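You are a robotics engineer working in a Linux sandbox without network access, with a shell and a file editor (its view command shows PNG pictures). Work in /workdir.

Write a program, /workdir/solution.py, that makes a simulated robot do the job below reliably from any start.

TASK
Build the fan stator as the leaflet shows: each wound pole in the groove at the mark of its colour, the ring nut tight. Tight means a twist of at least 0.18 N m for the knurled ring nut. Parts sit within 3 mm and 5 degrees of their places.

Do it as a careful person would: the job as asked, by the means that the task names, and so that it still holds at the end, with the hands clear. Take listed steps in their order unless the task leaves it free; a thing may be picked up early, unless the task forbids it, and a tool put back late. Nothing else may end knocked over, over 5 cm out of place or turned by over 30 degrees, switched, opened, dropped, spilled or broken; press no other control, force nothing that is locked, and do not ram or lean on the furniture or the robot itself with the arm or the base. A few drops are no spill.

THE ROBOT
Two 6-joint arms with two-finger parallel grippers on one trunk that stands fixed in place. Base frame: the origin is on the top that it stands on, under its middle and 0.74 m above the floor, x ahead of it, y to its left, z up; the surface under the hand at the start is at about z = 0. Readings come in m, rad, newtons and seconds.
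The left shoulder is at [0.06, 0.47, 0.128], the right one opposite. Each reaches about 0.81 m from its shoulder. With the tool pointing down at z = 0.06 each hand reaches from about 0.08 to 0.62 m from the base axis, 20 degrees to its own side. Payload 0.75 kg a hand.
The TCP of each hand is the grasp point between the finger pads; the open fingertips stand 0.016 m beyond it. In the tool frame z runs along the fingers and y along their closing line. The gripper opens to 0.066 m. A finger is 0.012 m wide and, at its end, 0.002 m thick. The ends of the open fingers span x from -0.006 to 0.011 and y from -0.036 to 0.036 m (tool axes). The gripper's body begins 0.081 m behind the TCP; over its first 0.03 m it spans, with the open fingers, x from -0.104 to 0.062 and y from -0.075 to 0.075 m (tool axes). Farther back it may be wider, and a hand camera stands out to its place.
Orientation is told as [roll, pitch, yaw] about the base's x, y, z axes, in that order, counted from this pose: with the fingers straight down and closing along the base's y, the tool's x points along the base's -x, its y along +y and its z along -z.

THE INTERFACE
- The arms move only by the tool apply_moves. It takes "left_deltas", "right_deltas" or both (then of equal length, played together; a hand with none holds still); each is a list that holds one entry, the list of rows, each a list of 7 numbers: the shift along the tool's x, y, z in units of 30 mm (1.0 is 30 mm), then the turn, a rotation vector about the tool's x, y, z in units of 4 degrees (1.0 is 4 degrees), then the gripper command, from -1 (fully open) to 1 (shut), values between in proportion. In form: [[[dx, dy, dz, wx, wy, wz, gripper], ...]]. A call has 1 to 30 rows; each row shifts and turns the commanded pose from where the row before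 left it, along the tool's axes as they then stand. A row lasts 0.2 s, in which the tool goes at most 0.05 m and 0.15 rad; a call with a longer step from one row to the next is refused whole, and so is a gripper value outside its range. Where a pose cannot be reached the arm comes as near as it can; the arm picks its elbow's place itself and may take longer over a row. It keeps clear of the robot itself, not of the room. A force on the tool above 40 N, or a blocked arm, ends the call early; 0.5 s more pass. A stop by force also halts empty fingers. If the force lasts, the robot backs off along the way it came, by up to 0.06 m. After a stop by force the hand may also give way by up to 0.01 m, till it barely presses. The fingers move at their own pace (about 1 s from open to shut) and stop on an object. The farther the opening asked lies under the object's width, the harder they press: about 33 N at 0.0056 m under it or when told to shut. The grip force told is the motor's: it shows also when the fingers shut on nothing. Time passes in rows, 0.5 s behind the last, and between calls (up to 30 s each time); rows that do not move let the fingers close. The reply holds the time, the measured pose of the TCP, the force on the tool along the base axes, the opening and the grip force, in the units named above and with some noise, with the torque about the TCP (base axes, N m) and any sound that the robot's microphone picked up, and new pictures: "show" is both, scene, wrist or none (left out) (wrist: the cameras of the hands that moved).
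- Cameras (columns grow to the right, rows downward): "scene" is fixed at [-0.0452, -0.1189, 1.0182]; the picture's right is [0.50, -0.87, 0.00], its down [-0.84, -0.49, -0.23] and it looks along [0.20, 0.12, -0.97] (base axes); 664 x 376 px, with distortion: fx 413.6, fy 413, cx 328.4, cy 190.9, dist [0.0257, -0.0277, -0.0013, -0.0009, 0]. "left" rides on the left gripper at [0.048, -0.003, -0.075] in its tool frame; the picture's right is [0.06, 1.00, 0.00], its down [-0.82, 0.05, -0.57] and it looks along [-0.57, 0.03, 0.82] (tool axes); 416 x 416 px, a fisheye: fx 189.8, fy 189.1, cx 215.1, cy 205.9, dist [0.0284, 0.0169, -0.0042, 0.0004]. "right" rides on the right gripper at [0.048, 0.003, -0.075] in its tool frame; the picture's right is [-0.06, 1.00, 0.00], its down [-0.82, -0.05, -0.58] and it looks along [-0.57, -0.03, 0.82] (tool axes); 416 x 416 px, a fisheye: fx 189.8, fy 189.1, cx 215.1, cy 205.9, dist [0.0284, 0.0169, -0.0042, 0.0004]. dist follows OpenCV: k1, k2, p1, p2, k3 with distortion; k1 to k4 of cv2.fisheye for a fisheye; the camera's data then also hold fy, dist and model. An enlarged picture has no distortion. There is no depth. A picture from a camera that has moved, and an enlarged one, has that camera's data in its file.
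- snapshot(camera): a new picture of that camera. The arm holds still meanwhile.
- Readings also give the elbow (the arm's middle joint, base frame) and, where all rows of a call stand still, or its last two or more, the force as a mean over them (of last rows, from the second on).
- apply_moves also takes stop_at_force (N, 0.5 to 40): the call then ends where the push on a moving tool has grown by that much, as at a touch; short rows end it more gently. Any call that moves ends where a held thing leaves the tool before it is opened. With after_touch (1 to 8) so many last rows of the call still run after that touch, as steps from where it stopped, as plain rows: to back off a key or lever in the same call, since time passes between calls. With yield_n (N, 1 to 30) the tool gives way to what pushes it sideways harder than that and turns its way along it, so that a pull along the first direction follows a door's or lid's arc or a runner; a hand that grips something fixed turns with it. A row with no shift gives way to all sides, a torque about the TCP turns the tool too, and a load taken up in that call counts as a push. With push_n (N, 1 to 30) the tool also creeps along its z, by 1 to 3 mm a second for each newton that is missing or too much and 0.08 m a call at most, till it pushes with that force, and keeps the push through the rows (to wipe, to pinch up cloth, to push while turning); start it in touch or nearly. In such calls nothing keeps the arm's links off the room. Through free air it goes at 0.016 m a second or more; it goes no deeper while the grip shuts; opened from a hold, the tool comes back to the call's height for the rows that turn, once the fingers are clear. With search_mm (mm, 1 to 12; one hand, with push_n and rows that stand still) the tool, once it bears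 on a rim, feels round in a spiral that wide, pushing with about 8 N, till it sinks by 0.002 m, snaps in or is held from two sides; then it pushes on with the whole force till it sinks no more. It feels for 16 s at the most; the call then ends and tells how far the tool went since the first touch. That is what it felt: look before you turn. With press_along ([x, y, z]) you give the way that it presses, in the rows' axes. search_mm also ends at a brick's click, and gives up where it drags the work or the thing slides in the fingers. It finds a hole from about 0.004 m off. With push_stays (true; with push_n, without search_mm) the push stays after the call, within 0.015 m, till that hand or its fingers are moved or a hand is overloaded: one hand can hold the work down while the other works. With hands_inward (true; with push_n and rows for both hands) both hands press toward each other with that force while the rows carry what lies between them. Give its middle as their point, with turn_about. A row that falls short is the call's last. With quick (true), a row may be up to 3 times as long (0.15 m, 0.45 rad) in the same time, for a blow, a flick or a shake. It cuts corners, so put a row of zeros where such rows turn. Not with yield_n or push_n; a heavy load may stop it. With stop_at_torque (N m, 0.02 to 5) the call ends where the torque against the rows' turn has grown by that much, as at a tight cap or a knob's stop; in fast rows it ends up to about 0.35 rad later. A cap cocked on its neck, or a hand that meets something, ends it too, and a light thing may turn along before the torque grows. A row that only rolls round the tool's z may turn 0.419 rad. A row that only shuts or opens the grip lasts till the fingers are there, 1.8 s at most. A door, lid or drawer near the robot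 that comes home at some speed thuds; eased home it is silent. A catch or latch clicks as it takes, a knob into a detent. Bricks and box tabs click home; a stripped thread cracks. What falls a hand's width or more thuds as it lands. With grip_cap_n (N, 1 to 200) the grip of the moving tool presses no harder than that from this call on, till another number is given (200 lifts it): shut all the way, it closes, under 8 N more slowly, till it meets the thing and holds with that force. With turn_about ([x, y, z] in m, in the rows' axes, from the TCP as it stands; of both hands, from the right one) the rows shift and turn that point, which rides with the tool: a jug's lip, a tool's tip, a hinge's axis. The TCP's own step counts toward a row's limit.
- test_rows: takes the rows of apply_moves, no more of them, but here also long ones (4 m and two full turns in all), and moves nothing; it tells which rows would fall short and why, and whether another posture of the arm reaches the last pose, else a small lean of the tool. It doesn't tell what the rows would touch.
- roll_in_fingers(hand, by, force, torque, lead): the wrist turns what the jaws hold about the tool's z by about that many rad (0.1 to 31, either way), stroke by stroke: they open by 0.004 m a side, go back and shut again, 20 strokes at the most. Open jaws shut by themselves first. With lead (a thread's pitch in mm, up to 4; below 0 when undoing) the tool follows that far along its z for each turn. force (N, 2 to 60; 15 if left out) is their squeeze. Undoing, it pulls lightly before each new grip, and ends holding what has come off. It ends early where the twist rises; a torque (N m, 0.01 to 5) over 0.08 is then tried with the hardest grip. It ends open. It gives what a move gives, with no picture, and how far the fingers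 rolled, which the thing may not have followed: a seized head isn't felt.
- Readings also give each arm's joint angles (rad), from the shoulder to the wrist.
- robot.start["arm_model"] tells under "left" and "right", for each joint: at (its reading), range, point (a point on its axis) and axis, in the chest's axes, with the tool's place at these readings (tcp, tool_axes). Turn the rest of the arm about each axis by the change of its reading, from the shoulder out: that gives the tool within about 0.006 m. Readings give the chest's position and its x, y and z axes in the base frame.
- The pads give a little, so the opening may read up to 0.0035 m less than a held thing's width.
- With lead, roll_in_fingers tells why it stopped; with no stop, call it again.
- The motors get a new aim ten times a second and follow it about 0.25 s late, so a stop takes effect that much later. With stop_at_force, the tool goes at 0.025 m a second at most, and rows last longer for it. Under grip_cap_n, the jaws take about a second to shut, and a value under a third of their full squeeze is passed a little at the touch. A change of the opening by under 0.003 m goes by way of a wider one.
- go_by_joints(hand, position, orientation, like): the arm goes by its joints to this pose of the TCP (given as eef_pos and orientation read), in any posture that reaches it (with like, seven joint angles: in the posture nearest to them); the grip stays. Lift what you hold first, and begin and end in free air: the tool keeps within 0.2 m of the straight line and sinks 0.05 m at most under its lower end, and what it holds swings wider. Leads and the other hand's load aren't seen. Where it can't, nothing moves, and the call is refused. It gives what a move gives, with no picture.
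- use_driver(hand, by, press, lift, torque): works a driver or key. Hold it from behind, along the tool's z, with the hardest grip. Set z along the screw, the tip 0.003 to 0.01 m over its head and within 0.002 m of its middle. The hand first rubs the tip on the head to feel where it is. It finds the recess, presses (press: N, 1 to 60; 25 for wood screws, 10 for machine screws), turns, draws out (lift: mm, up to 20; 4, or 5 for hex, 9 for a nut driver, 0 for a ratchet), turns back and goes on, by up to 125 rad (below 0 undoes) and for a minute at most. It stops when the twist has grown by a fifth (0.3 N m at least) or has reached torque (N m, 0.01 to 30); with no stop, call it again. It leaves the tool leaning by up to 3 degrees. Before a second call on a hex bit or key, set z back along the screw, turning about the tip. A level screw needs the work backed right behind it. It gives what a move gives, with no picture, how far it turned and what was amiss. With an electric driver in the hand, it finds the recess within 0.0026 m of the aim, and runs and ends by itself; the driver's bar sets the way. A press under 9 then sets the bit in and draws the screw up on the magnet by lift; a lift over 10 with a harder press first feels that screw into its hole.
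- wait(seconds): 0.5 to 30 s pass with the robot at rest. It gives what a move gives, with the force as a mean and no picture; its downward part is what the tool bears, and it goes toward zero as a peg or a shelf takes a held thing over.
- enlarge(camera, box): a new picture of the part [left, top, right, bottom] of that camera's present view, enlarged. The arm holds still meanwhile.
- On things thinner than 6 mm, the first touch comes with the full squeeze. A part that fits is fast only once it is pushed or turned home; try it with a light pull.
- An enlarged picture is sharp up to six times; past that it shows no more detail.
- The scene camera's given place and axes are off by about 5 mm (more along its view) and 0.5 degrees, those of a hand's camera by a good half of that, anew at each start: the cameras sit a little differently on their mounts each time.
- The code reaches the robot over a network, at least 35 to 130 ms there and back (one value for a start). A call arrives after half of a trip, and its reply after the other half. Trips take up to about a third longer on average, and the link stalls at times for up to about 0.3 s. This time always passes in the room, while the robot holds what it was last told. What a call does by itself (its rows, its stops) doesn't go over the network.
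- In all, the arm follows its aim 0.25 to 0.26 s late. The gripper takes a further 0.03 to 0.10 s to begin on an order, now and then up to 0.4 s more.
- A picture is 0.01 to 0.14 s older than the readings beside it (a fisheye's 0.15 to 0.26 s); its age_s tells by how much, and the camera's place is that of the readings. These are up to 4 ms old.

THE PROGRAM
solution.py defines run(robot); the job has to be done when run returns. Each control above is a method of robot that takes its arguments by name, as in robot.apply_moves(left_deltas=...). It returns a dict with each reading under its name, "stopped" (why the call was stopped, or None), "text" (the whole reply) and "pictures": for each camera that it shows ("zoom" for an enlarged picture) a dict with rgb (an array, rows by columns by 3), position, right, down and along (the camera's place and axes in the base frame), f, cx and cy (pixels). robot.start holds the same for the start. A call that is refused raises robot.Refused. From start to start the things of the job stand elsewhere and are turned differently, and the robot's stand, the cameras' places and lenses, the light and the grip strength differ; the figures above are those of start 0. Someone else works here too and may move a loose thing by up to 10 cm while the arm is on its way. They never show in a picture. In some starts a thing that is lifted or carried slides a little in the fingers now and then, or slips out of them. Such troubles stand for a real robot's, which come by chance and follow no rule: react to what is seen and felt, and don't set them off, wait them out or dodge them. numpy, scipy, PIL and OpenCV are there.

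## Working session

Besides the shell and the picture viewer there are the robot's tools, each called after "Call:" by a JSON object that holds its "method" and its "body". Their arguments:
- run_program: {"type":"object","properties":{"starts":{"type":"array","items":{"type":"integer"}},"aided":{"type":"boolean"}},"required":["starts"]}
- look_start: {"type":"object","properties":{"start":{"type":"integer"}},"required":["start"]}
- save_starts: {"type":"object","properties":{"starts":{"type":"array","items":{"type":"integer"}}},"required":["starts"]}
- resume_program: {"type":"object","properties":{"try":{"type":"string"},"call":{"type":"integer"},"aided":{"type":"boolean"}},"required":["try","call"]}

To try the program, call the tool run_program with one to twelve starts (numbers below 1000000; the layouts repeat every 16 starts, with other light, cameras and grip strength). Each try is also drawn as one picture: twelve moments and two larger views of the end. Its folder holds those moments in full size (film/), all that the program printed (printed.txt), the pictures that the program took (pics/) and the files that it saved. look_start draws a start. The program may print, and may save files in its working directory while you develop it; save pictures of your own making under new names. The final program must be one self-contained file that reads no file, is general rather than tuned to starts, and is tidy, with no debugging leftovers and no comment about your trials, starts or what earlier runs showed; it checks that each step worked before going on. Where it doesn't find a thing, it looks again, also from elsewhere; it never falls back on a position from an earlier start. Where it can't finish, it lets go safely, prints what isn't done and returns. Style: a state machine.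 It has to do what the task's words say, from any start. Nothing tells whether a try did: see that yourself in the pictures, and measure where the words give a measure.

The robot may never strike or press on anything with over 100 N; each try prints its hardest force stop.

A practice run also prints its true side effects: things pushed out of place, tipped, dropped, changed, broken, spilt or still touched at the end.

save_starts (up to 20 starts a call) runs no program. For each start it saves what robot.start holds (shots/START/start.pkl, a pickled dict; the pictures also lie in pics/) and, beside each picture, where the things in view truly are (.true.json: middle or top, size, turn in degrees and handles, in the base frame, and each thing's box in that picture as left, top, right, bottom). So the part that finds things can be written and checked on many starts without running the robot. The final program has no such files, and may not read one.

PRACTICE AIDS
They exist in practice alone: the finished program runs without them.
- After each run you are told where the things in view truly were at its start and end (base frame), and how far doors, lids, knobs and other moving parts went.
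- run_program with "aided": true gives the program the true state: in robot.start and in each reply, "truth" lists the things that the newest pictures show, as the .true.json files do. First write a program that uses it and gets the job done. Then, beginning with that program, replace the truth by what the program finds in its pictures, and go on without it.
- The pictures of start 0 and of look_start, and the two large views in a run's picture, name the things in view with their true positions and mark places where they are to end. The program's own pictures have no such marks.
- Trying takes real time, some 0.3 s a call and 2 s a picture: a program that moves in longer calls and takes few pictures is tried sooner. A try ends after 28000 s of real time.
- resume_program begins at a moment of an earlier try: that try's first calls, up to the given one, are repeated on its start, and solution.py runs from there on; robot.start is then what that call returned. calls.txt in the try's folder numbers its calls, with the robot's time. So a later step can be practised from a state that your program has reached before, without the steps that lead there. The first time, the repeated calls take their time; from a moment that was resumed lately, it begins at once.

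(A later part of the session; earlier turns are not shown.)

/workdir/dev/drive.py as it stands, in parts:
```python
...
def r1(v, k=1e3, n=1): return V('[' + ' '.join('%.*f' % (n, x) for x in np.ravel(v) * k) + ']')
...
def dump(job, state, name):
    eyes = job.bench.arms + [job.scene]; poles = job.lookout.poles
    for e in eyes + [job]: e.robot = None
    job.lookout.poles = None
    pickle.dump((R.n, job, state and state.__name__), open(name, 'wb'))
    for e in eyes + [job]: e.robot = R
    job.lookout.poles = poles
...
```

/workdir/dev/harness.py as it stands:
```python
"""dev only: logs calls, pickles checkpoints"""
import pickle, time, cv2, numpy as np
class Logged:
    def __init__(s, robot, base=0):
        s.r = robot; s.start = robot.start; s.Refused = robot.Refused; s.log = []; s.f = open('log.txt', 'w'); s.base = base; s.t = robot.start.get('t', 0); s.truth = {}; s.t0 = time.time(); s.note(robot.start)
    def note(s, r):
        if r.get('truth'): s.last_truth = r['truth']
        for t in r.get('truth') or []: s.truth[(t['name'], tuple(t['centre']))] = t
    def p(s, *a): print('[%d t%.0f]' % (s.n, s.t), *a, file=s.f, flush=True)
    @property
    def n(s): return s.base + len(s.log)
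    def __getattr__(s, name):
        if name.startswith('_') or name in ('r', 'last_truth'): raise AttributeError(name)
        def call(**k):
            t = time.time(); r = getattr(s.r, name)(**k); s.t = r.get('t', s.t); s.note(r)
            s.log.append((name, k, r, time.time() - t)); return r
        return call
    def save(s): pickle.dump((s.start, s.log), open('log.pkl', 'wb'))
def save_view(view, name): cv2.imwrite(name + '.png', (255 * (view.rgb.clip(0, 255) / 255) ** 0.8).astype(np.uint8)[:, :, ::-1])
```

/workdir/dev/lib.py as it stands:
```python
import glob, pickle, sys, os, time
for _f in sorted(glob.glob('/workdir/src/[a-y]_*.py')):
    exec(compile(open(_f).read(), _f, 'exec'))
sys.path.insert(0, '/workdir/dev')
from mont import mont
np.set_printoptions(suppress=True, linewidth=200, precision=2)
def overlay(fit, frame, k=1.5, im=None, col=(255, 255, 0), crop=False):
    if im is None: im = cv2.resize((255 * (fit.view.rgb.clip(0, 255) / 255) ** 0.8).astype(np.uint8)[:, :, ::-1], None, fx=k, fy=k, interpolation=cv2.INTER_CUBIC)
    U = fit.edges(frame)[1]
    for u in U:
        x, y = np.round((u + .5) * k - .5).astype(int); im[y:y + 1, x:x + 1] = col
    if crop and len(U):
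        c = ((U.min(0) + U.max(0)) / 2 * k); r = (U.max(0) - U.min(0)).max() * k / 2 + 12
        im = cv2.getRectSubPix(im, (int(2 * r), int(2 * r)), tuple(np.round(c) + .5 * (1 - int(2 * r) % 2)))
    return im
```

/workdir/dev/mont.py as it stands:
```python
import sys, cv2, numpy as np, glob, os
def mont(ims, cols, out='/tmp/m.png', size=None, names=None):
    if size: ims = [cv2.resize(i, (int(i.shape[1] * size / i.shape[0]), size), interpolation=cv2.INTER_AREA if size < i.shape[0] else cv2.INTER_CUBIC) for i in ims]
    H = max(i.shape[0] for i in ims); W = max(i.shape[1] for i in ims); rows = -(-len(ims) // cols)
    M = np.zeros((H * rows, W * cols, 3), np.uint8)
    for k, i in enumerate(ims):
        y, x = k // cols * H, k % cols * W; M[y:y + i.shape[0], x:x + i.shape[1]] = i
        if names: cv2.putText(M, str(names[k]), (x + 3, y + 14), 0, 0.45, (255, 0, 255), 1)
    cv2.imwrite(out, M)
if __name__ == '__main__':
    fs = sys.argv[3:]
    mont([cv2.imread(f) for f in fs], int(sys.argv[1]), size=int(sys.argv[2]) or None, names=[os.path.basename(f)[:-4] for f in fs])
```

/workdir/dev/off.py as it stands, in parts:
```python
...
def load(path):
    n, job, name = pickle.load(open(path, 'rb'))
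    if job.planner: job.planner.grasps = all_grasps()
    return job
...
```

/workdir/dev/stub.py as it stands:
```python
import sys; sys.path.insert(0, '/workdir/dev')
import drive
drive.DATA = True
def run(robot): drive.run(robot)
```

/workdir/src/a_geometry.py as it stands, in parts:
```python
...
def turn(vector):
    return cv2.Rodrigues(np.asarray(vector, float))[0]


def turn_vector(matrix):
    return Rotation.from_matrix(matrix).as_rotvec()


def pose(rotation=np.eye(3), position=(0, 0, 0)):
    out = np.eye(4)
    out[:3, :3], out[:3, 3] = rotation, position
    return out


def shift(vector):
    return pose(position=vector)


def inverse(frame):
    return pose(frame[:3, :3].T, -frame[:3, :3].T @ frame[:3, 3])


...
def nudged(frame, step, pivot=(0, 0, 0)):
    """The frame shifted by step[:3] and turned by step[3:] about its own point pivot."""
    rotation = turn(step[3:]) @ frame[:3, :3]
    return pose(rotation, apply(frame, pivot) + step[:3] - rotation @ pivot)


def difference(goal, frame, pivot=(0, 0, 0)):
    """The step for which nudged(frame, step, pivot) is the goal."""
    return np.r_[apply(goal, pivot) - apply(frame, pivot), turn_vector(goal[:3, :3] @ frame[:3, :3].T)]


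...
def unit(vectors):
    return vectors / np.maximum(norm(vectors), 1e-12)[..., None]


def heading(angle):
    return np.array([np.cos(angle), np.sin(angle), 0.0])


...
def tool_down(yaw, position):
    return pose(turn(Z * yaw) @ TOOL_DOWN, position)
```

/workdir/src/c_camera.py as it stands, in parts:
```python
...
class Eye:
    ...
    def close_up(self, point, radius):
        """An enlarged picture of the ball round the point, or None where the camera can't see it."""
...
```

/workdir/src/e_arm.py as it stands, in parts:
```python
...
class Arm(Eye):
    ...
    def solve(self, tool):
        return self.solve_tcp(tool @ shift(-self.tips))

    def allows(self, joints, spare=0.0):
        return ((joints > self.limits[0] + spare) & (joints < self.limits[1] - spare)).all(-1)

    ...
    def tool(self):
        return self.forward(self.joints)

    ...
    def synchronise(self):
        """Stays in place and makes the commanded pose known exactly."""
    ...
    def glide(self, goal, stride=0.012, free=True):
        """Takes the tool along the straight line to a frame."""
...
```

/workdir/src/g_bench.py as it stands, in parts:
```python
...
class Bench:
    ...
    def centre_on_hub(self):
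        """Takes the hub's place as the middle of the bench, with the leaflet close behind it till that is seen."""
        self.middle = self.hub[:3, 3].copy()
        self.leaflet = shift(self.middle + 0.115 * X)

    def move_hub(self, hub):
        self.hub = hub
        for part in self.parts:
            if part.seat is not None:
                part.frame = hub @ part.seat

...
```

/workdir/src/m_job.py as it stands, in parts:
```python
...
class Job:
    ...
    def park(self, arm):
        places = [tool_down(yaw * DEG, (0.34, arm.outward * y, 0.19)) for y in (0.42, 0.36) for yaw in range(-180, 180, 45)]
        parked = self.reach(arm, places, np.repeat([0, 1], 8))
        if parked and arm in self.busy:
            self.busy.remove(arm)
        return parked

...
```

View /tmp/m.png

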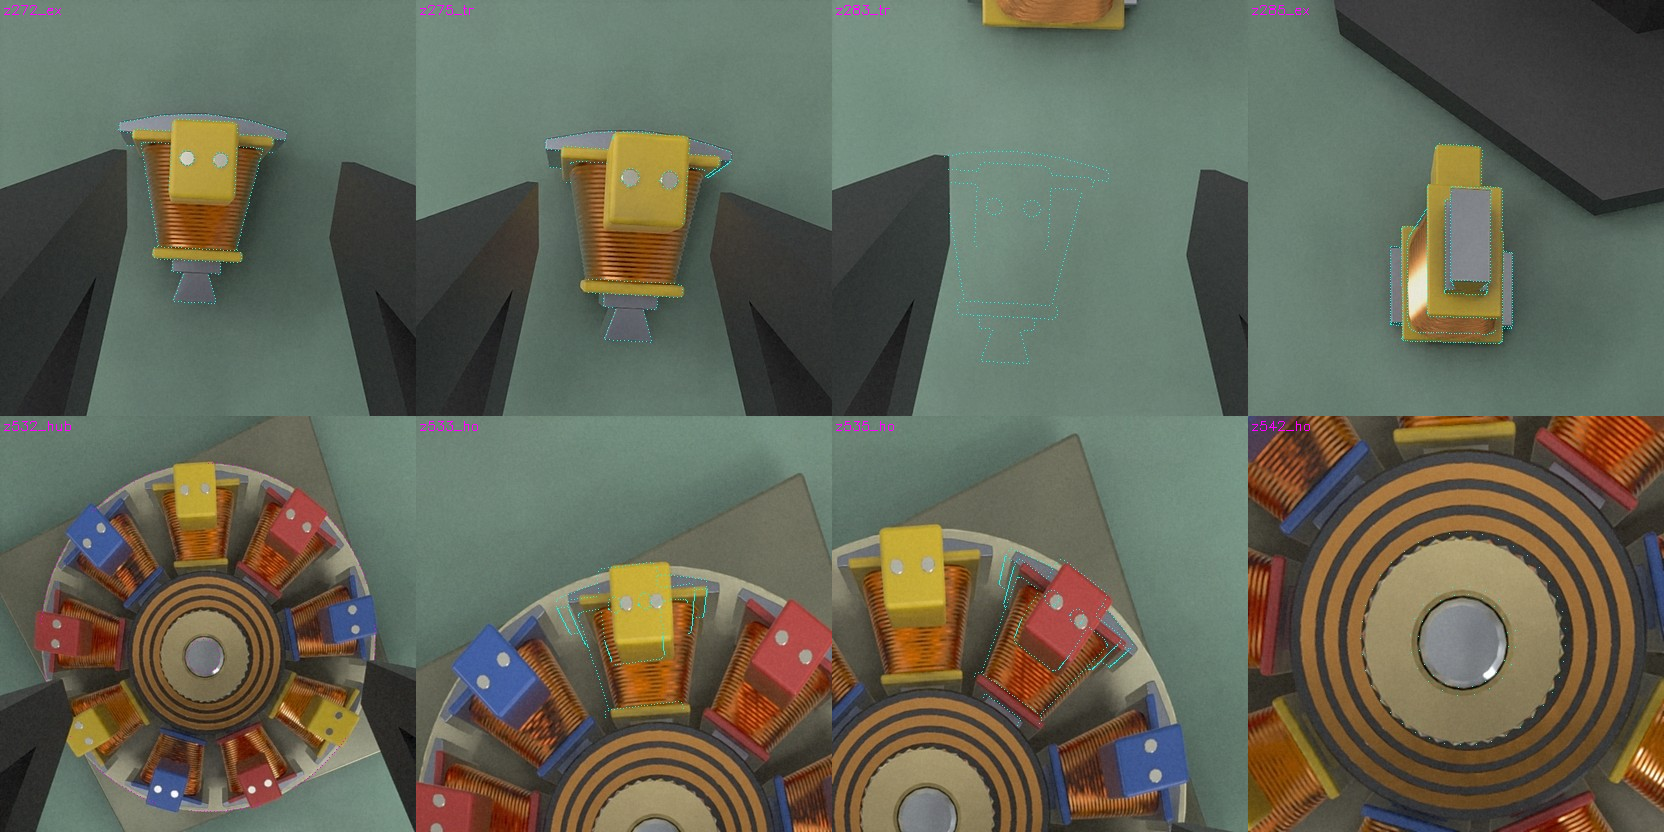

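```bash
cd /workdir/runs && n=$(grep -n "ring nut has slipped" 029_start3/log.txt | head -1 | cut -d: -f1); sed -n "$((n-8)),$((n+50))p" 029_start3/log.txt | grep -v "track hub\|close_in\|grip_cap" | cut -c1-200; echo ...; tail -22 029_start3/log.txt | cut -c1-220; grep -A200 "STATE start_nut" 029_start2/log.txt | grep "height\|stop\|tighten" | head -24 | cut -c1-170
```

```text
[579 t824]   play right {} ['stops so far: 1'] tool [210.2 -397.7 63.8] op 0.0266 T 0.02
[580 t824]   load ring nut True [0.52 0.51 0.59] [214.5 -395.5 68.5] up [0.01 0.00 1.00] true-err [6 -4 1] tilt 0 hold [-4.6 -1.7 1.9] [-0.02 -0.03 -1.00] 
[580 t824] STATE carry real 968
[581 t829]   play right {} ['heard: thud', 'stops so far: 1', 'stopped in row 18 (right hand): the held thing left the tool; the commanded pose is now the measured one'] tool [320.3 -178.0 132.6] op 0
[582 t829] PRINT An arm was held up: stopped in row 18 (right hand): the held thing left the tool; the commanded pose is now the measured one
[582 t829] STATE recover real 972
[582 t829] STATE put_aside real 972
[582 t829] STATE lose real 972
[582 t829] PRINT The ring nut has slipped out of the fingers.
[583 t831]   play right {} ['stops so far: 1'] tool [320.8 -179.7 132.5] op 0.0414 T -0.03
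[584 t832]   play right {} ['stops so far: 1'] tool [321.0 -179.7 132.7] op 0.066 T 0.03
[584 t832]   MISFIT 168.7 75.8 1.9 [19.0 167.6] [1.0 -1.8 -79.0]
[586 t832]   examine right ring nut OK 0.60 [325 -238 12] ('up', [-0.00 -0.00 1.00], 'low', [5.0]) true-err [8 -3 -3] tilt 180 cpu 1.3
[587 t832]   examine right ring nut no 0.00 [245 19 11] ('up', [0.00 -0.00 1.00], 'low', [4.9]) true-err [-72 254 -4] tilt 180 cpu 0.6
[587 t832] STATE choose real 978
[587 t832]   PLAN ('0.6', 'right', 'ring nut', [325 -238 12], 'up', [-0.0 -0.0 1.0], 'z', [0.0 0.0 -1.0], 'y', [-1 0 0], [-1 -3 4], 'op 42', 'seat') cpu 0.1
[587 t832] STATE approach real 979
[588 t837]   play right {} ['stops so far: 1'] tool [324.6 -243.9 71.6] op 0.042 T 0.03
[589 t837]   examine right ring nut OK 0.48 [325 -238 13] ('up', [-0.00 -0.00 1.00], 'low', [6.7]) true-err [8 -3 -2] tilt 180 cpu 1.8
[590 t837] STATE grasp real 985
[591 t840]   play right {} ['stops so far: 1'] tool [324.3 -244.0 34.3] op 0.042 T -0.01
[592 t840]   track ring nut True 0.48 [325.3 -238.4 13.8] up [0.00 -0.02 1.00] true-err [8 -3 -1] tilt 180
[593 t842]   play right {} ['stops so far: 1'] tool [325.0 -242.3 9.5] op 0.042 T -0.01
[595 t846]   play right {} ['stops so far: 1'] tool [322.4 -242.6 67.4] op 0.0264 T -0.01
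[596 t846]   load ring nut True [0.56 0.51 0.57] [323.1 -238.6 72.6] up [0.01 -0.00 1.00] true-err [8 -4 -0] tilt 180 hold [-0.8 -3.9 1.3] [-0.02 -0.02 -1.00] 
[596 t846] STATE carry real 993
[597 t851]   play right {} ['stops so far: 1'] tool [285.0 -10.1 130.8] op 0.0264 T -0.01
[598 t851]   MISFIT 5.5 75.6 0.6 [-4.3 -3.4] [0.4 0.4 -0.5]
[599 t851]   load ring nut True [0.18 0.59 0.60] [281.9 -12.4 134.1] up [-0.03 -0.03 1.00] true-err [8 -1 -1] tilt 178 hold [-0.7 -3.7 3.0] [-0.00 0.01 -1.00] 
[599 t851] STATE align real 1001
[600 t854]   play right {} ['stops so far: 1'] tool [279.7 -8.4 83.1] op 0.0264 T 0.03
[601 t854]   MISFIT 0.9 27.3 0.4 [0.9 -0.1] [-0.3 0.3 0.6]
[602 t854]   load ring nut True [0.50 0.53 0.54] [276.7 -10.8 86.5] up [-0.01 -0.01 1.00] true-err [8 -2 -0] tilt 179 hold [-0.7 -3.7 3.0] [-0.00 0.01 -1.00] 
[602 t854]   MISFIT 0.9 27.3 0.4 [0.9 -0.1] [-0.2 0.3 0.6]
[602 t854] STATE lower real 1007
[603 t856]   play right {} ['stops so far: 1'] tool [280.3 -9.4 72.6] op 0.0264 T 0.03
[604 t858]   play right {'push_n': 3.5} ['stops so far: 1'] tool [280.7 -9.1 56.2] op 0.0264 T 0.01
[606 t859]   MISFIT 0.3 -0.4 0.4 [0.2 0.3] [-0.4 0.1 -0.1]
[607 t859]   load ring nut True [0.56 0.74 0.43 0.39 0.45 0.28] [277.3 -12.0 59.1] up [-0.00 -0.01 1.00] true-err [7 -2 -1] tilt 180 hold [-0.8 -4.0 3.5] [-0.00 0.01 -1.00] 
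[607 t859]   MISFIT 0.7 -0.8 0.4 [0.2 0.6] [-0.4 0.1 -0.0]
[607 t859] STATE lift_off real 1015
[608 t861]   play right {} ['stops so far: 1'] tool [281.3 -9.5 80.0] op 0.0264 T 0.0
[608 t861] STATE align real 1018
[609 t862]   play right {} ['stops so far: 1'] tool [281.2 -7.7 84.7] op 0.0264 T -0.02
[610 t862]   MISFIT 0.4 26.9 0.3 [0.3 -0.3] [-0.3 0.1 -0.3]
[611 t862]   load ring nut True [0.45 0.51 0.53] [278.0 -10.2 87.9] up [-0.00 0.00 1.00] true-err [7 -2 -1] tilt 180 hold [-0.8 -4.0 3.3] [-0.01 -0.01 -1.00] 
[611 t862]   MISFIT 0.4 27.0 0.4 [0.3 -0.3] [0.4 -0.1 0.1]
[611 t862] STATE lower real 1022
[612 t864]   play right {} ['stops so far: 1'] tool [282.4 -7.7 77.3] op 0.0264 T 0.0
[613 t866]   play right {'push_n': 3.5} ['stops so far: 1'] tool [282.4 -8.3 70.4] op 0.0264 T -0.02
[615 t867]   MISFIT 1.3 13.5 0.6 [-0.3 -1.3] [-0.6 -0.1 0.1]
[616 t867]   load ring nut True [0.42 0.54 0.54] [279.6 -11.0 73.8] up [-0.02 -0.02 1.00] true-err [8 -2 -0] tilt 179 hold [-0.6 -3.7 3.0] [0.01 0.00 -1.00] 
...
[834 t1189]   examine left ring nut OK 0.34 [289 -52 8] ('up', [0.99 0.06 0.09], 'low', [-6.5]) true-err [14 -24 -59] tilt 90 cpu 1.2
[834 t1189] STATE choose real 1712
[834 t1189]   PLAN None cpu 5.0
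[835 t1200]   play left {} ['stops so far: 1'] tool [338.9 420.8 191.0] op 0.066 T 0.02
[836 t1203]   play right {} ['stops so far: 1'] tool [283.4 -57.3 111.8] op 0.066 T -0.07
[837 t1203]   examine right ring nut OK 0.45 [285 -49 7] ('up', [-0.99 0.03 -0.10], 'low', [-7.4]) true-err [10 -21 -60] tilt 90 cpu 1.5
[839 t1203]   examine right ring nut no 0.00 [273 -13 10] ('up', [-0.00 -0.00 1.00], 'low', [4.0]) true-err [-2 15 -57] tilt 90 cpu 0.2
[839 t1203]   PLAN None cpu 3.5
[839 t1203]   PLAN None cpu 0.9
[839 t1203] STATE choose real 1736
[839 t1203]   PLAN None cpu 2.8
[840 t1214]   play right {} ['stops so far: 1'] tool [278.9 -52.2 109.3] op 0.066 T 0.0
[841 t1214]   examine right ring nut no 0.52 [285 -53 -2] ('up', [-1.00 0.04 0.02], 'low', [-16.3]) true-err [10 -25 -69] tilt 90 cpu 1.4
[842 t1214]   track ring nut False 0.00 [284.7 -48.6 7.0] up [-0.99 0.03 -0.10] true-err [10 -21 -60] tilt 90
[844 t1214]   examine right ring nut no 0.00 [280 -17 10] ('up', [-0.00 -0.00 1.00], 'low', [4.0]) true-err [5 11 -57] tilt 90 cpu 0.2
[845 t1214]   examine right ring nut OK 0.34 [282 -31 51] ('up', [0.03 1.00 0.08], 'low', [36.4]) true-err [7 -3 -16] tilt 90 cpu 1.0
[846 t1214]   examine right ring nut no 0.00 [255 -1 9] ('up', [-0.00 -0.00 1.00], 'low', [2.7]) true-err [-20 27 -58] tilt 90 cpu 0.5
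[846 t1214] STATE choose real 1756
[847 t1218]   play left {} ['stops so far: 1'] tool [338.5 421.5 187.9] op 0.066 T 0.01
[848 t1221]   play right {} ['stops so far: 1'] tool [337.0 -420.1 187.2] op 0.066 T 0.03
[848 t1221] PRINT Not done, because a ring nut could not be brought to the hub. Still to fit: ring nut - the nut is not tight.
[848 t1221] END real 1760
[455 t636]   height ring nut 8.6 0.59 true-err [2 3 0] tilt 0
[458 t646]   play right {'stop_at_torque': 0.12} [] tool [221.8 46.5 65.5] op 0.0273 T 0.06
[462 t650]   height ring nut 6.9 0.53 true-err [2 3 0] tilt 0
[465 t660]   play right {'stop_at_torque': 0.12} [] tool [222.2 46.1 63.0] op 0.0276 T 0.04
[469 t664]   height ring nut 5.4 0.58 true-err [2 3 -0] tilt 0
[473 t675]   play right {'stop_at_torque': 0.12} [] tool [222.0 45.6 58.4] op 0.027 T 0.03
[477 t680]   height ring nut 4.1 0.47 true-err [2 3 1] tilt 0
[482 t692]   play right {'stop_at_torque': 0.12} [] tool [221.9 46.5 59.2] op 0.0273 T 0.02
[486 t696]   height ring nut 4.1 0.46 true-err [2 4 2] tilt 0
[489 t706]   play right {'stop_at_torque': 0.12} [] tool [222.0 46.8 59.8] op 0.027 T 0.04
[493 t710]   height ring nut 4.6 0.32 true-err [2 3 4] tilt 0
[495 t719]   play right {'stop_at_torque': 0.12} [] tool [221.8 46.6 61.1] op 0.0273 T 0.02
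[499 t724]   height ring nut 4.3 0.32 true-err [3 4 5] tilt 0
[503 t732]   play right {'stop_at_torque': 0.12} ['stopped in row 9 (right hand): the torque grew by the amount asked; the commanded pose is now the measured one'] tool [
[504 t733] STATE tighten real 852
[510 t737]   height ring nut 1.5 0.57 true-err [3 4 3] tilt 0
[514 t746]   play right {'stop_at_torque': 0.12} ['stopped in row 10 (right hand): the torque grew by the amount asked; the commanded pose is now the measured one'] tool 
[515 t746] STATE tighten real 881
[533 t763]   height yellow pole None 0.15 true-err [4 7 1] tilt 0
[534 t763]   height connection ring 0.2 0.57 true-err [2 3 1] tilt 0
[535 t763]   height red pole None 0.15 true-err [4 6 1] tilt 0
[536 t763]   height red pole None 0.12 true-err [0 6 1] tilt 0
[537 t763]   height yellow pole None 0.15 true-err [4 3 1] tilt 0
[538 t763]   height blue pole None 0.14 true-err [2 7 1] tilt 0
```

```bash
cd /workdir/runs && awk -F'[[ ]' '$2>=616 && $2<=760' 029_start3/log.txt | grep -v "track hub\|close_in\|stops so far: 1'\] tool.*xx" | grep "STATE\|MISFIT\|height\|PRINT\|push_n\|stopped\|examine" | sed "s/'stops so far: 1'//" | cut -c1-150 | head -70; cd ../dev;  python mont.py 4 416 ../runs/029_start2/z48[0-9]_ho* ../runs/029_start2/z49[0-9]_ho* ../runs/029_start2/z510_ho* ../runs/029_start9/z251_ex* ../runs/029_start9/z254_ex* ../runs/029_start3/z837_ex*  ../runs/029_start3/z845_ex*
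```

```text
[616 t867]   MISFIT 1.7 13.8 1.5 [-0.7 -1.5] [-1.0 1.1 2.1]
[616 t867] STATE start_nut real 1030
[618 t873]   play right {'push_n': 3} [] tool [278.0 -9.2 69.2] op 0.0268 T 0.0
[620 t875] STATE screw real 1043
[623 t878]   height ring nut 4.6 0.30 true-err [9 -1 5] tilt 180
[627 t890] STATE screw real 1070
[631 t895]   height ring nut 1.5 0.34 true-err [8 -1 1] tilt 180
[635 t913] STATE screw real 1131
[639 t917]   height ring nut 4.6 0.38 true-err [10 -1 4] tilt 180
[643 t928] STATE screw real 1172
[647 t933]   height ring nut 4.6 0.25 true-err [8 -0 5] tilt 180
[650 t943] STATE screw real 1208
[654 t948]   height ring nut 4.8 0.27 true-err [8 -1 4] tilt 180
[656 t955]   play right {'stop_at_torque': 0.12} [, 'stopped in row 9 (right hand): the torque grew by the amount asked; the commanded pose is now the
[657 t955] STATE tighten real 1237
[689 t988] STATE screw real 1332
[693 t991]   height ring nut 4.3 0.27 true-err [8 -0 4] tilt 180
[697 t999]   play right {'stop_at_torque': 0.12} [, 'stopped in row 8 (right hand): the torque grew by the amount asked; the commanded pose is now the
[698 t1000] STATE tighten real 1359
[699 t1001]   play right {'grip_cap_n': 200} [, 'stopped in row 1 (right hand): the held thing left the tool; the commanded pose is now the measured o
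[700 t1002] STATE screw real 1363
[704 t1004]   height ring nut 4.5 0.32 true-err [10 -0 3] tilt 174
[708 t1016] STATE screw real 1396
[712 t1020]   height ring nut 4.8 0.23 true-err [9 -1 5] tilt 180
[717 t1032] STATE screw real 1426
[721 t1037]   height ring nut 1.6 0.50 true-err [8 -1 1] tilt 180
[725 t1051] STATE screw real 1474
[729 t1056]   height ring nut None 0.20 true-err [8 -1 2] tilt 180
[729 t1056] STATE release real 1493
[732 t1061] STATE check_seat real 1502
[734 t1061]   height ring nut 5.9 0.33 true-err [9 -0 7] tilt 180
[734 t1061] STATE choose real 1507
[734 t1061] STATE visit_nut real 1507
[737 t1064]   height ring nut 4.4 0.24 true-err [9 -0 4] tilt 180
[738 t1066] STATE screw real 1515
[741 t1067]   height ring nut 4.9 0.24 true-err [10 -0 5] tilt 180
[744 t1077] STATE screw real 1541
[748 t1082]   height ring nut 13.6 0.35 true-err [8 -1 14] tilt 180
[748 t1082] PRINT The ring nut does not go down.
[750 t1087] STATE choose real 1556
[750 t1087] STATE approach real 1556
[754 t1100]   examine left ring nut OK 0.66 [276 -13 57] ('up', [-0.00 -0.00 1.00], 'low', [50.3]) true-err [6 -3 -3] tilt 180 cpu 1.2
[756 t1100]   examine left ring nut no 0.00 [280 -31 10] ('up', [-0.00 0.00 1.00], 'low', [4.0]) true-err [10 -21 -50] tilt 180 cpu 0.4
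[756 t1100] STATE choose real 1572
[756 t1100] STATE approach real 1573
[759 t1111]   examine left ring nut OK 0.63 [278 -9 56] ('up', [0.00 0.00 1.00], 'low', [50.0]) true-err [8 1 -4] tilt 180 cpu 1.3
[760 t1111] STATE grasp real 1582
```

View /tmp/m.png

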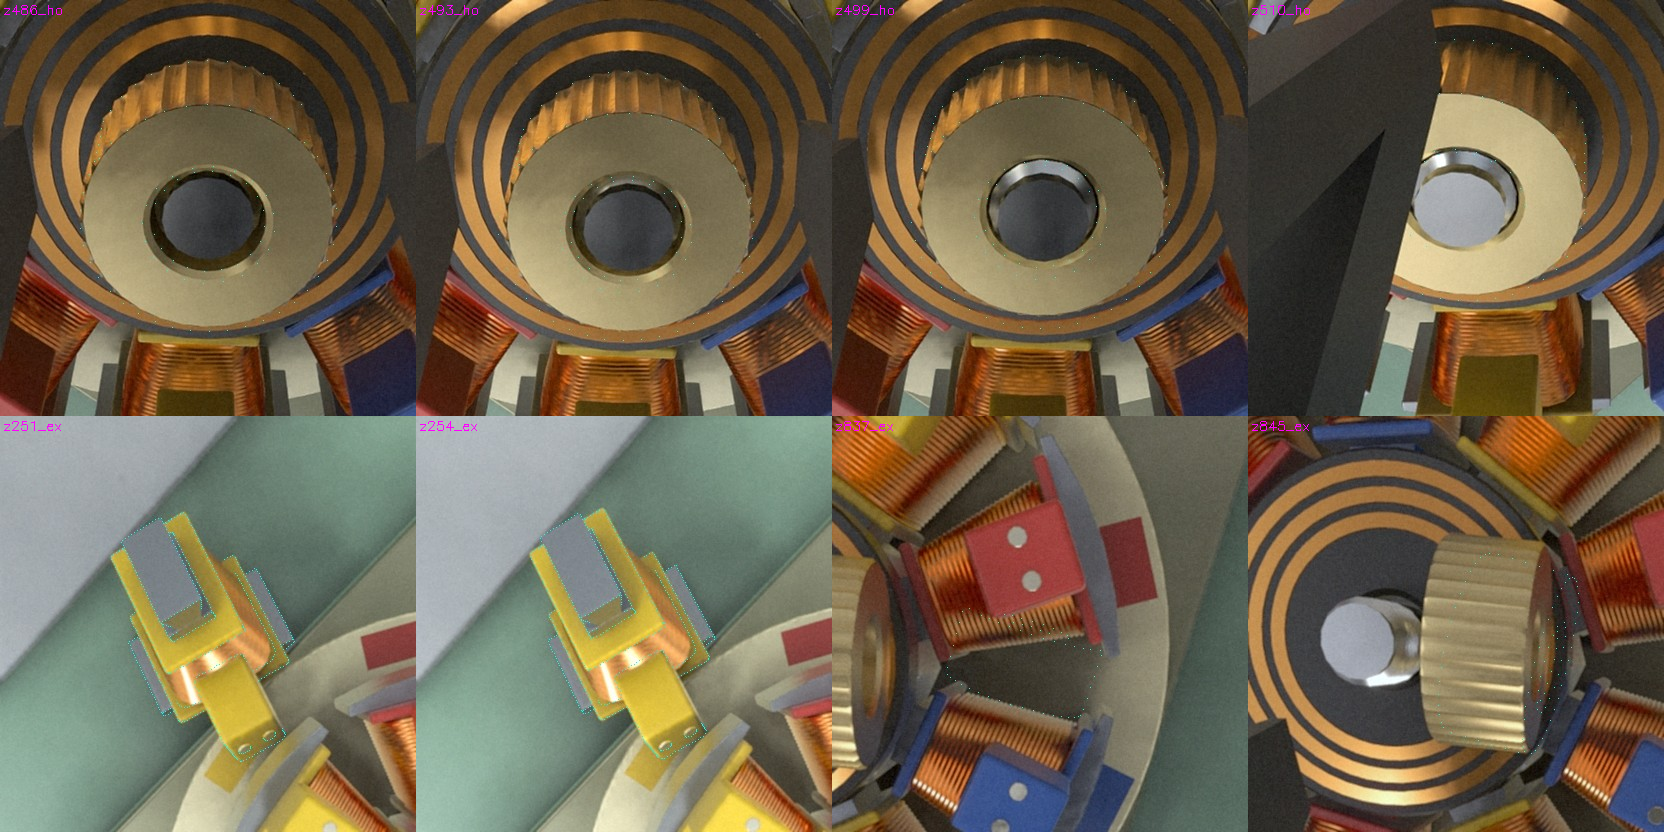

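```bash
cd /workdir && cat > solution.py <<'E'
import sys; sys.path.insert(0, '/workdir/dev')
import drive, lib
from lib import *
def run(robot):
    def close_in(s, goal):
        R = drive.R; start = s.tool; step = difference(goal, start)
        for k in range(1, 7):
            s.glide(nudged(start, step * k / 6), 0.005, free=False)
            v = s.close_up(goal[:3, 3], 0.05); cv2.imwrite('q%d.jpg' % k, v.rgb[..., ::-1])
            R.p('step', k, drive.r1(s.tool[:3, 3]), [(t['centre'], t['tilt']) for t in R.last_truth if 'yellow' in t['name']], R.log[-2][2]['left_wrist_force'])
    lib.Arm.close_in = close_in
    drive.run(robot, resume='/workdir/runs/029_start4/ck0269.pkl', stop=lambda job, st: drive.R.n > 280)
E
grep -n "^27[3-8]" runs/029_start4/calls.txt | cut -c1-400
```

```text
273:273 411.0 s snapshot
274:274 412.7 s apply_moves
275:275 412.7 s enlarge
276:276 414.6 s apply_moves
277:277 415.8 s apply_moves
278:278 416.9 s apply_moves
```

Call:
{"method": "resume_program", "body": {"try": "029_start4", "call": 269, "aided": true}}

```text
start 4: the program ran to its end; ended at 426 s after 22 calls; force stops 0; side effects: none; picture: runs/030_start4/film.png
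truly, at the start (base frame, m): red wound pole middle [0.326, 0.213, 0.031], turned 179.0 degrees; yellow wound pole middle [0.107, 0.282, 0.023], turned 120.0 degrees; blue wound pole middle [0.257, -0.236, 0.031], turned -64.0 degrees; red wound pole middle [0.272, 0.073, 0.018], turned 20.0 degrees; yellow wound pole middle [0.036, -0.177, 0.023], turned -98.0 degrees; blue wound pole middle [0.322, 0.279, 0.031], turned -175.0 degrees; red wound pole middle [0.171, -0.133, 0.012], turned -136.0 degrees; yellow wound pole middle [0.33, 0.148, 0.031], turned -174.0 degrees; blue wound pole middle [0.096, 0.065, 0.023], turned -71.0 degrees; connection ring middle [0.319, -0.165, 0.013], turned -123.0 degrees; knurled ring nut middle [0.299, -0.31, 0.015], turned -29.0 degrees; stator hub stand middle [0.27, -0.01, 0.034], turned -90.0 degrees; stator leaflet middle [0.524, 0.01, 0.133], turned -92.0 degrees; pole board middle [0.282, 0.211, 0.004], turned -87.0 degrees; ring board middle [0.28, -0.235, 0.004], turned -95.0 degrees; flux tin middle [0.59, -0.59, 0.018], turned -78.0 degrees
truly, at the end (base frame, m): red wound pole middle [0.23, -0.009, 0.041], turned 177.0 degrees; yellow wound pole middle [0.085, 0.32, 0.019], turned -126.0 degrees; blue wound pole middle [0.257, -0.236, 0.031], turned -64.0 degrees; red wound pole middle [0.291, 0.024, 0.041], turned 55.0 degrees; yellow wound pole middle [0.263, 0.03, 0.041], turned 100.0 degrees; blue wound pole middle [0.322, 0.279, 0.031], turned -175.0 degrees; red wound pole middle [0.29, -0.044, 0.041], turned -60.0 degrees; yellow wound pole middle [0.24, -0.035, 0.041], turned -140.0 degrees; blue wound pole middle [0.096, 0.065, 0.023], turned -71.0 degrees; connection ring middle [0.319, -0.165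, 0.013], turned -123.0 degrees; knurled ring nut middle [0.299, -0.31, 0.015], turned -29.0 degrees; pole board middle [0.282, 0.211, 0.004], turned -87.0 degrees; ring board middle [0.28, -0.235, 0.004], turned -95.0 degrees; stator hub stand middle [0.27, -0.01, 0.034], turned -90.0 degrees; flux tin middle [0.59, -0.59, 0.018], turned -78.0 degrees; grease tin middle [0.66, -0.51, 0.03], turned -78.0 degrees
[ WARN:0@404.678] global loadsave.cpp:1063 imwrite_ Unsupported depth image for selected encoder is fallbacked to CV_8U.
```

```bash
cd /workdir && grep "step\|track y" runs/030_start4/log.txt | cut -c1-250; cd dev; python mont.py 3 416 ../runs/030_start4/q*.jpg
```

```text
[275 t414]   track yellow pole True 0.59 [110.1 280.4 22.1] up [-0.00 -0.00 1.00] true-err [3 -2 -1] tilt 0
[277 t415] step 1 [106.6 280.7 51.1] [([0.107, 0.282, 0.023], 0), ([0.263, 0.03, 0.041], 0), ([0.24, -0.035, 0.041], 0)] [0.3, -0.5, 1.6]
[279 t416] step 2 [106.0 282.7 46.8] [([0.107, 0.282, 0.023], 0), ([0.263, 0.03, 0.041], 0), ([0.24, -0.035, 0.041], 0)] [0.8, -0.8, 0.8]
[281 t417] step 3 [105.8 284.2 43.7] [([0.107, 0.282, 0.023], 0), ([0.263, 0.03, 0.041], 0), ([0.24, -0.035, 0.041], 0)] [-0.7, -0.5, 1.7]
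[283 t418] step 4 [105.7 286.9 38.9] [([0.107, 0.282, 0.023], 0), ([0.263, 0.03, 0.041], 0), ([0.24, -0.035, 0.041], 0)] [0.7, -1.4, -0.2]
[285 t419] step 5 [105.1 289.0 35.7] [([0.107, 0.282, 0.023], 0), ([0.263, 0.03, 0.041], 0), ([0.24, -0.035, 0.041], 0)] [0.0, -1.1, 0.9]
[287 t420] step 6 [104.4 290.7 31.7] [([0.107, 0.283, 0.023], 4), ([0.263, 0.03, 0.041], 0), ([0.24, -0.035, 0.041], 0)] [0.5, -1.1, 2.7]
```

View /tmp/m.png

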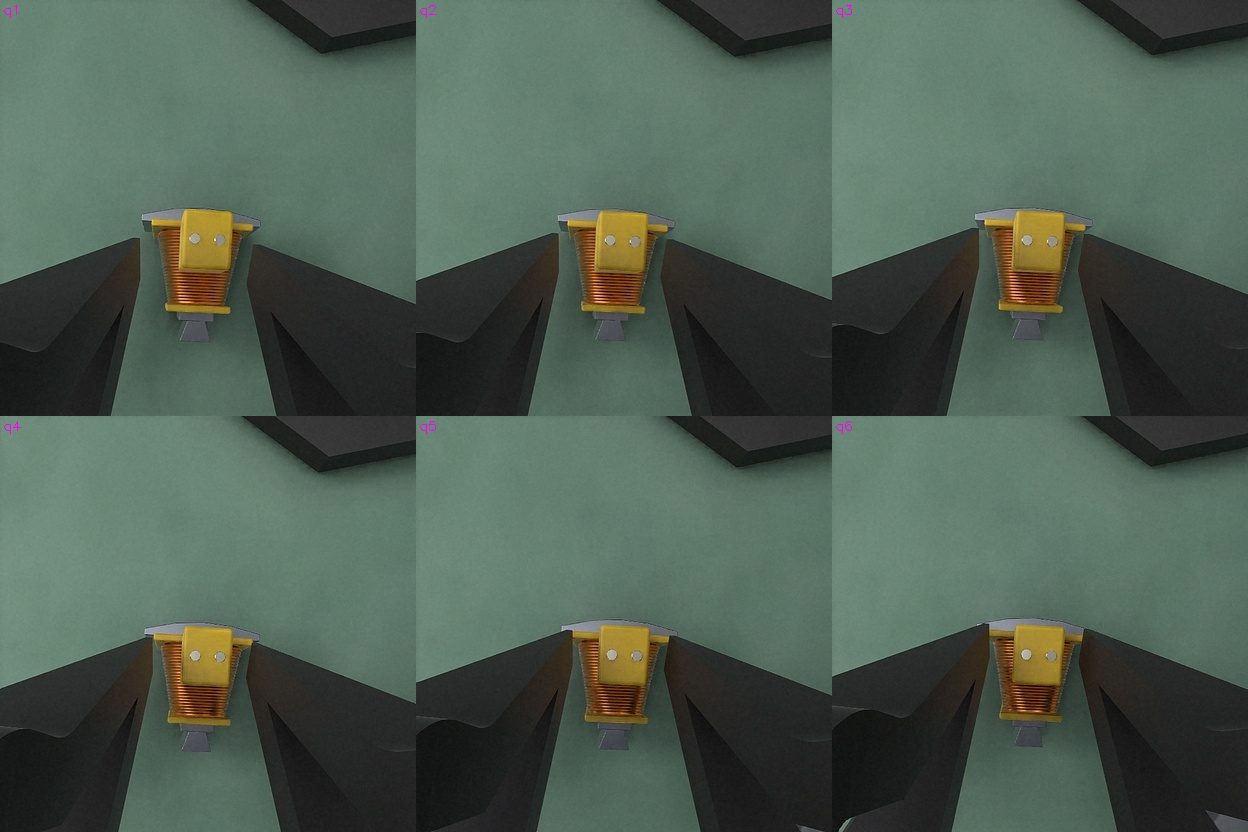

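```bash
cd /workdir && cat > solution.py <<'E'
import sys; sys.path.insert(0, '/workdir/dev')
from lib import *
def run(robot):
    job = Job(robot); rng = np.random.default_rng(1); out = []
    for a in job.arms: a.synchronise()
    job.bench.move_hub(shift((.22, .04, 0))); job.bench.centre_on_hub()
    for a in job.arms[::-1]: print(job.park(a))
    t0 = time.time()
    while len(out) < 1500 and time.time() - t0 < 500:
        arm = job.arms[len(out) % 2]
        if rng.random() < .75:
            r, az = rng.uniform(.06, .28), rng.uniform(-110, 30) * DEG * arm.outward; p = arm.shoulder * (1, 1, 0) + r * heading(az); away = heading(az)
        else:
            r, az = rng.uniform(.03, .2), rng.uniform(-20, 100) * DEG * arm.outward; p = r * heading(az); away = heading(az)
        p = p + Z * rng.uniform(.01, .12)
        goal = pose(turn(heading(rng.uniform(0, 6.3)) * rng.uniform(0, 60) * DEG)) @ tool_down(rng.uniform(0, 6.3), np.zeros(3)); goal[:3, 3] = p
        d = unit(away + Z * rng.uniform(0, 1)) * .16
        Q = arm.solve(np.array([shift(d * s) @ goal for s in np.linspace(1, 0, 17)]))
        ok = arm.allows(Q, -.08) & (np.r_[0, np.abs(np.diff(Q, axis=0)).max(1)] < .3)
        n = 17 if ok.all() else ok.argmin()
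        if n < 8: continue
        Q = np.vstack([np.linspace(arm.command, Q[0], 14)[:-1], Q[:n]]); F = arm.tcp(Q); S = [inverse(a) @ b for a, b in zip(F, F[1:])]
        rows = [np.r_[s[:3, 3] / .03, turn_vector(s[:3, :3]) / (4 * DEG), 0.0].tolist() for s in S]
        try: txt = robot.test_rows(**{arm.name + '_deltas': [rows]})['text']
        except robot.Refused as e: txt = 'REFUSED ' + str(e)
        out.append((arm.name, Q, txt))
    for a in job.arms: a.robot = None
    pickle.dump((job.arms, out), open('self.pkl', 'wb')); print(len(out))
E
```

```text
(no output)
```

Call:
{"method": "run_program", "body": {"starts": [0], "aided": true}}

```text
start 0: the program ran to its end; ended at 193 s after 1504 calls; force stops 0; side effects: none; picture: runs/031_start0/film.png
truly, at the start (base frame, m): red wound pole middle [0.272, 0.266, 0.031], turned 179.0 degrees; yellow wound pole middle [0.098, 0.335, 0.012], turned 88.0 degrees; blue wound pole middle [0.146, -0.185, 0.031], turned -11.0 degrees; red wound pole middle [0.175, 0.122, 0.023], turned -91.0 degrees; yellow wound pole middle [0.228, -0.345, 0.023], turned -160.0 degrees; blue wound pole middle [0.27, 0.354, 0.031], turned 3.0 degrees; red wound pole middle [0.112, -0.08, 0.019], turned -129.0 degrees; yellow wound pole middle [0.283, 0.128, 0.015], turned 3.0 degrees; blue wound pole middle [0.22, 0.239, 0.031], turned 9.0 degrees; connection ring middle [0.282, -0.102, 0.013], turned -109.0 degrees; knurled ring nut middle [0.287, -0.289, 0.013], turned -158.0 degrees; stator leaflet middle [0.48, 0.044, 0.133], turned -88.0 degrees; stator hub stand middle [0.22, 0.04, 0.034], turned -90.0 degrees; ring board middle [0.232, -0.181, 0.004], turned -92.0 degrees; pole board middle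 [0.228, 0.264, 0.004], turned -87.0 degrees
truly, at the end (base frame, m): red wound pole middle [0.272, 0.266, 0.031], turned 179.0 degrees; yellow wound pole middle [0.098, 0.335, 0.012], turned 88.0 degrees; blue wound pole middle [0.146, -0.185, 0.031], turned -11.0 degrees; red wound pole middle [0.175, 0.122, 0.023], turned -91.0 degrees; yellow wound pole middle [0.228, -0.345, 0.023], turned -160.0 degrees; blue wound pole middle [0.27, 0.354, 0.031], turned 3.0 degrees; red wound pole middle [0.112, -0.08, 0.019], turned -129.0 degrees; yellow wound pole middle [0.283, 0.128, 0.015], turned 3.0 degrees; blue wound pole middle [0.22, 0.239, 0.031], turned 9.0 degrees; connection ring middle [0.282, -0.102, 0.013], turned -109.0 degrees; knurled ring nut middle [0.287, -0.289, 0.013], turned -158.0 degrees; pole board middle [0.228, 0.264, 0.004], turned -87.0 degrees; flux tin middle [0.54, -0.54, 0.018], turned -78.0 degrees; grease tin middle [0.61, -0.46, 0.03], turned -78.0 degrees; ring board middle [0.232, -0.181, 0.004], turned -92.0 degrees; stator leaflet middle [0.48, 0.044, 0.133], turned -88.0 degrees
True
True
1500
```

```bash
cd /workdir && cp dev/stub.py solution.py && cd dev && python - <<'E'
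from lib import *
import re, collections
arms,out=pickle.load(open('/workdir/runs/031_start0/self.pkl','rb'))
c=collections.Counter(re.sub(r'[-\d.]+','#',re.sub(r'(\d+, )+','',t))[:260] for _,_,t in out)
for k,v in c.most_common(7): print(v,repr(k))
print([t for _,_,t in out if 'body' in t][:2])
E
```

```text
967 'every row is in reach'
164 "right hand would fall short: row # (row #: the arm would meet the robot's body; short by # m and # rad; no clear posture reaches the last pose from here)"
159 "left hand would fall short: row # (row #: the arm would meet the robot's body; short by # m and # rad; no clear posture reaches the last pose from here)"
96 "right hand would fall short: row # (row #: the arm would meet the robot's body; short by # m and # rad; no clear posture reaches the last pose from here; it does with the tool turned by [#] rad about the base axes)"
86 "left hand would fall short: row # (row #: the arm would meet the robot's body; short by # m and # rad; no clear posture reaches the last pose from here; it does with the tool turned by [#] rad about the base axes)"
16 "right hand would fall short: row # (row #: the arm would meet the robot's body; short by # m and # rad; another posture of the arm reaches the last pose)"
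12 "left hand would fall short: row # (row #: the arm would meet the robot's body; short by # m and # rad; another posture of the arm reaches the last pose)"
["right hand would fall short: row 27, 28, 29 (row 27: the arm would meet the robot's body; short by 0.007 m and 0.0 rad; no clear posture reaches the last pose from here)", "left hand would fall short: row 28, 29 (row 28: the arm would meet the robot's body; short by 0.013 m and 0.0 rad; no clear posture reaches the last pose from here; it does with the tool turned by [0.506, -0.052, 0.157] rad about the base axes)"]
```

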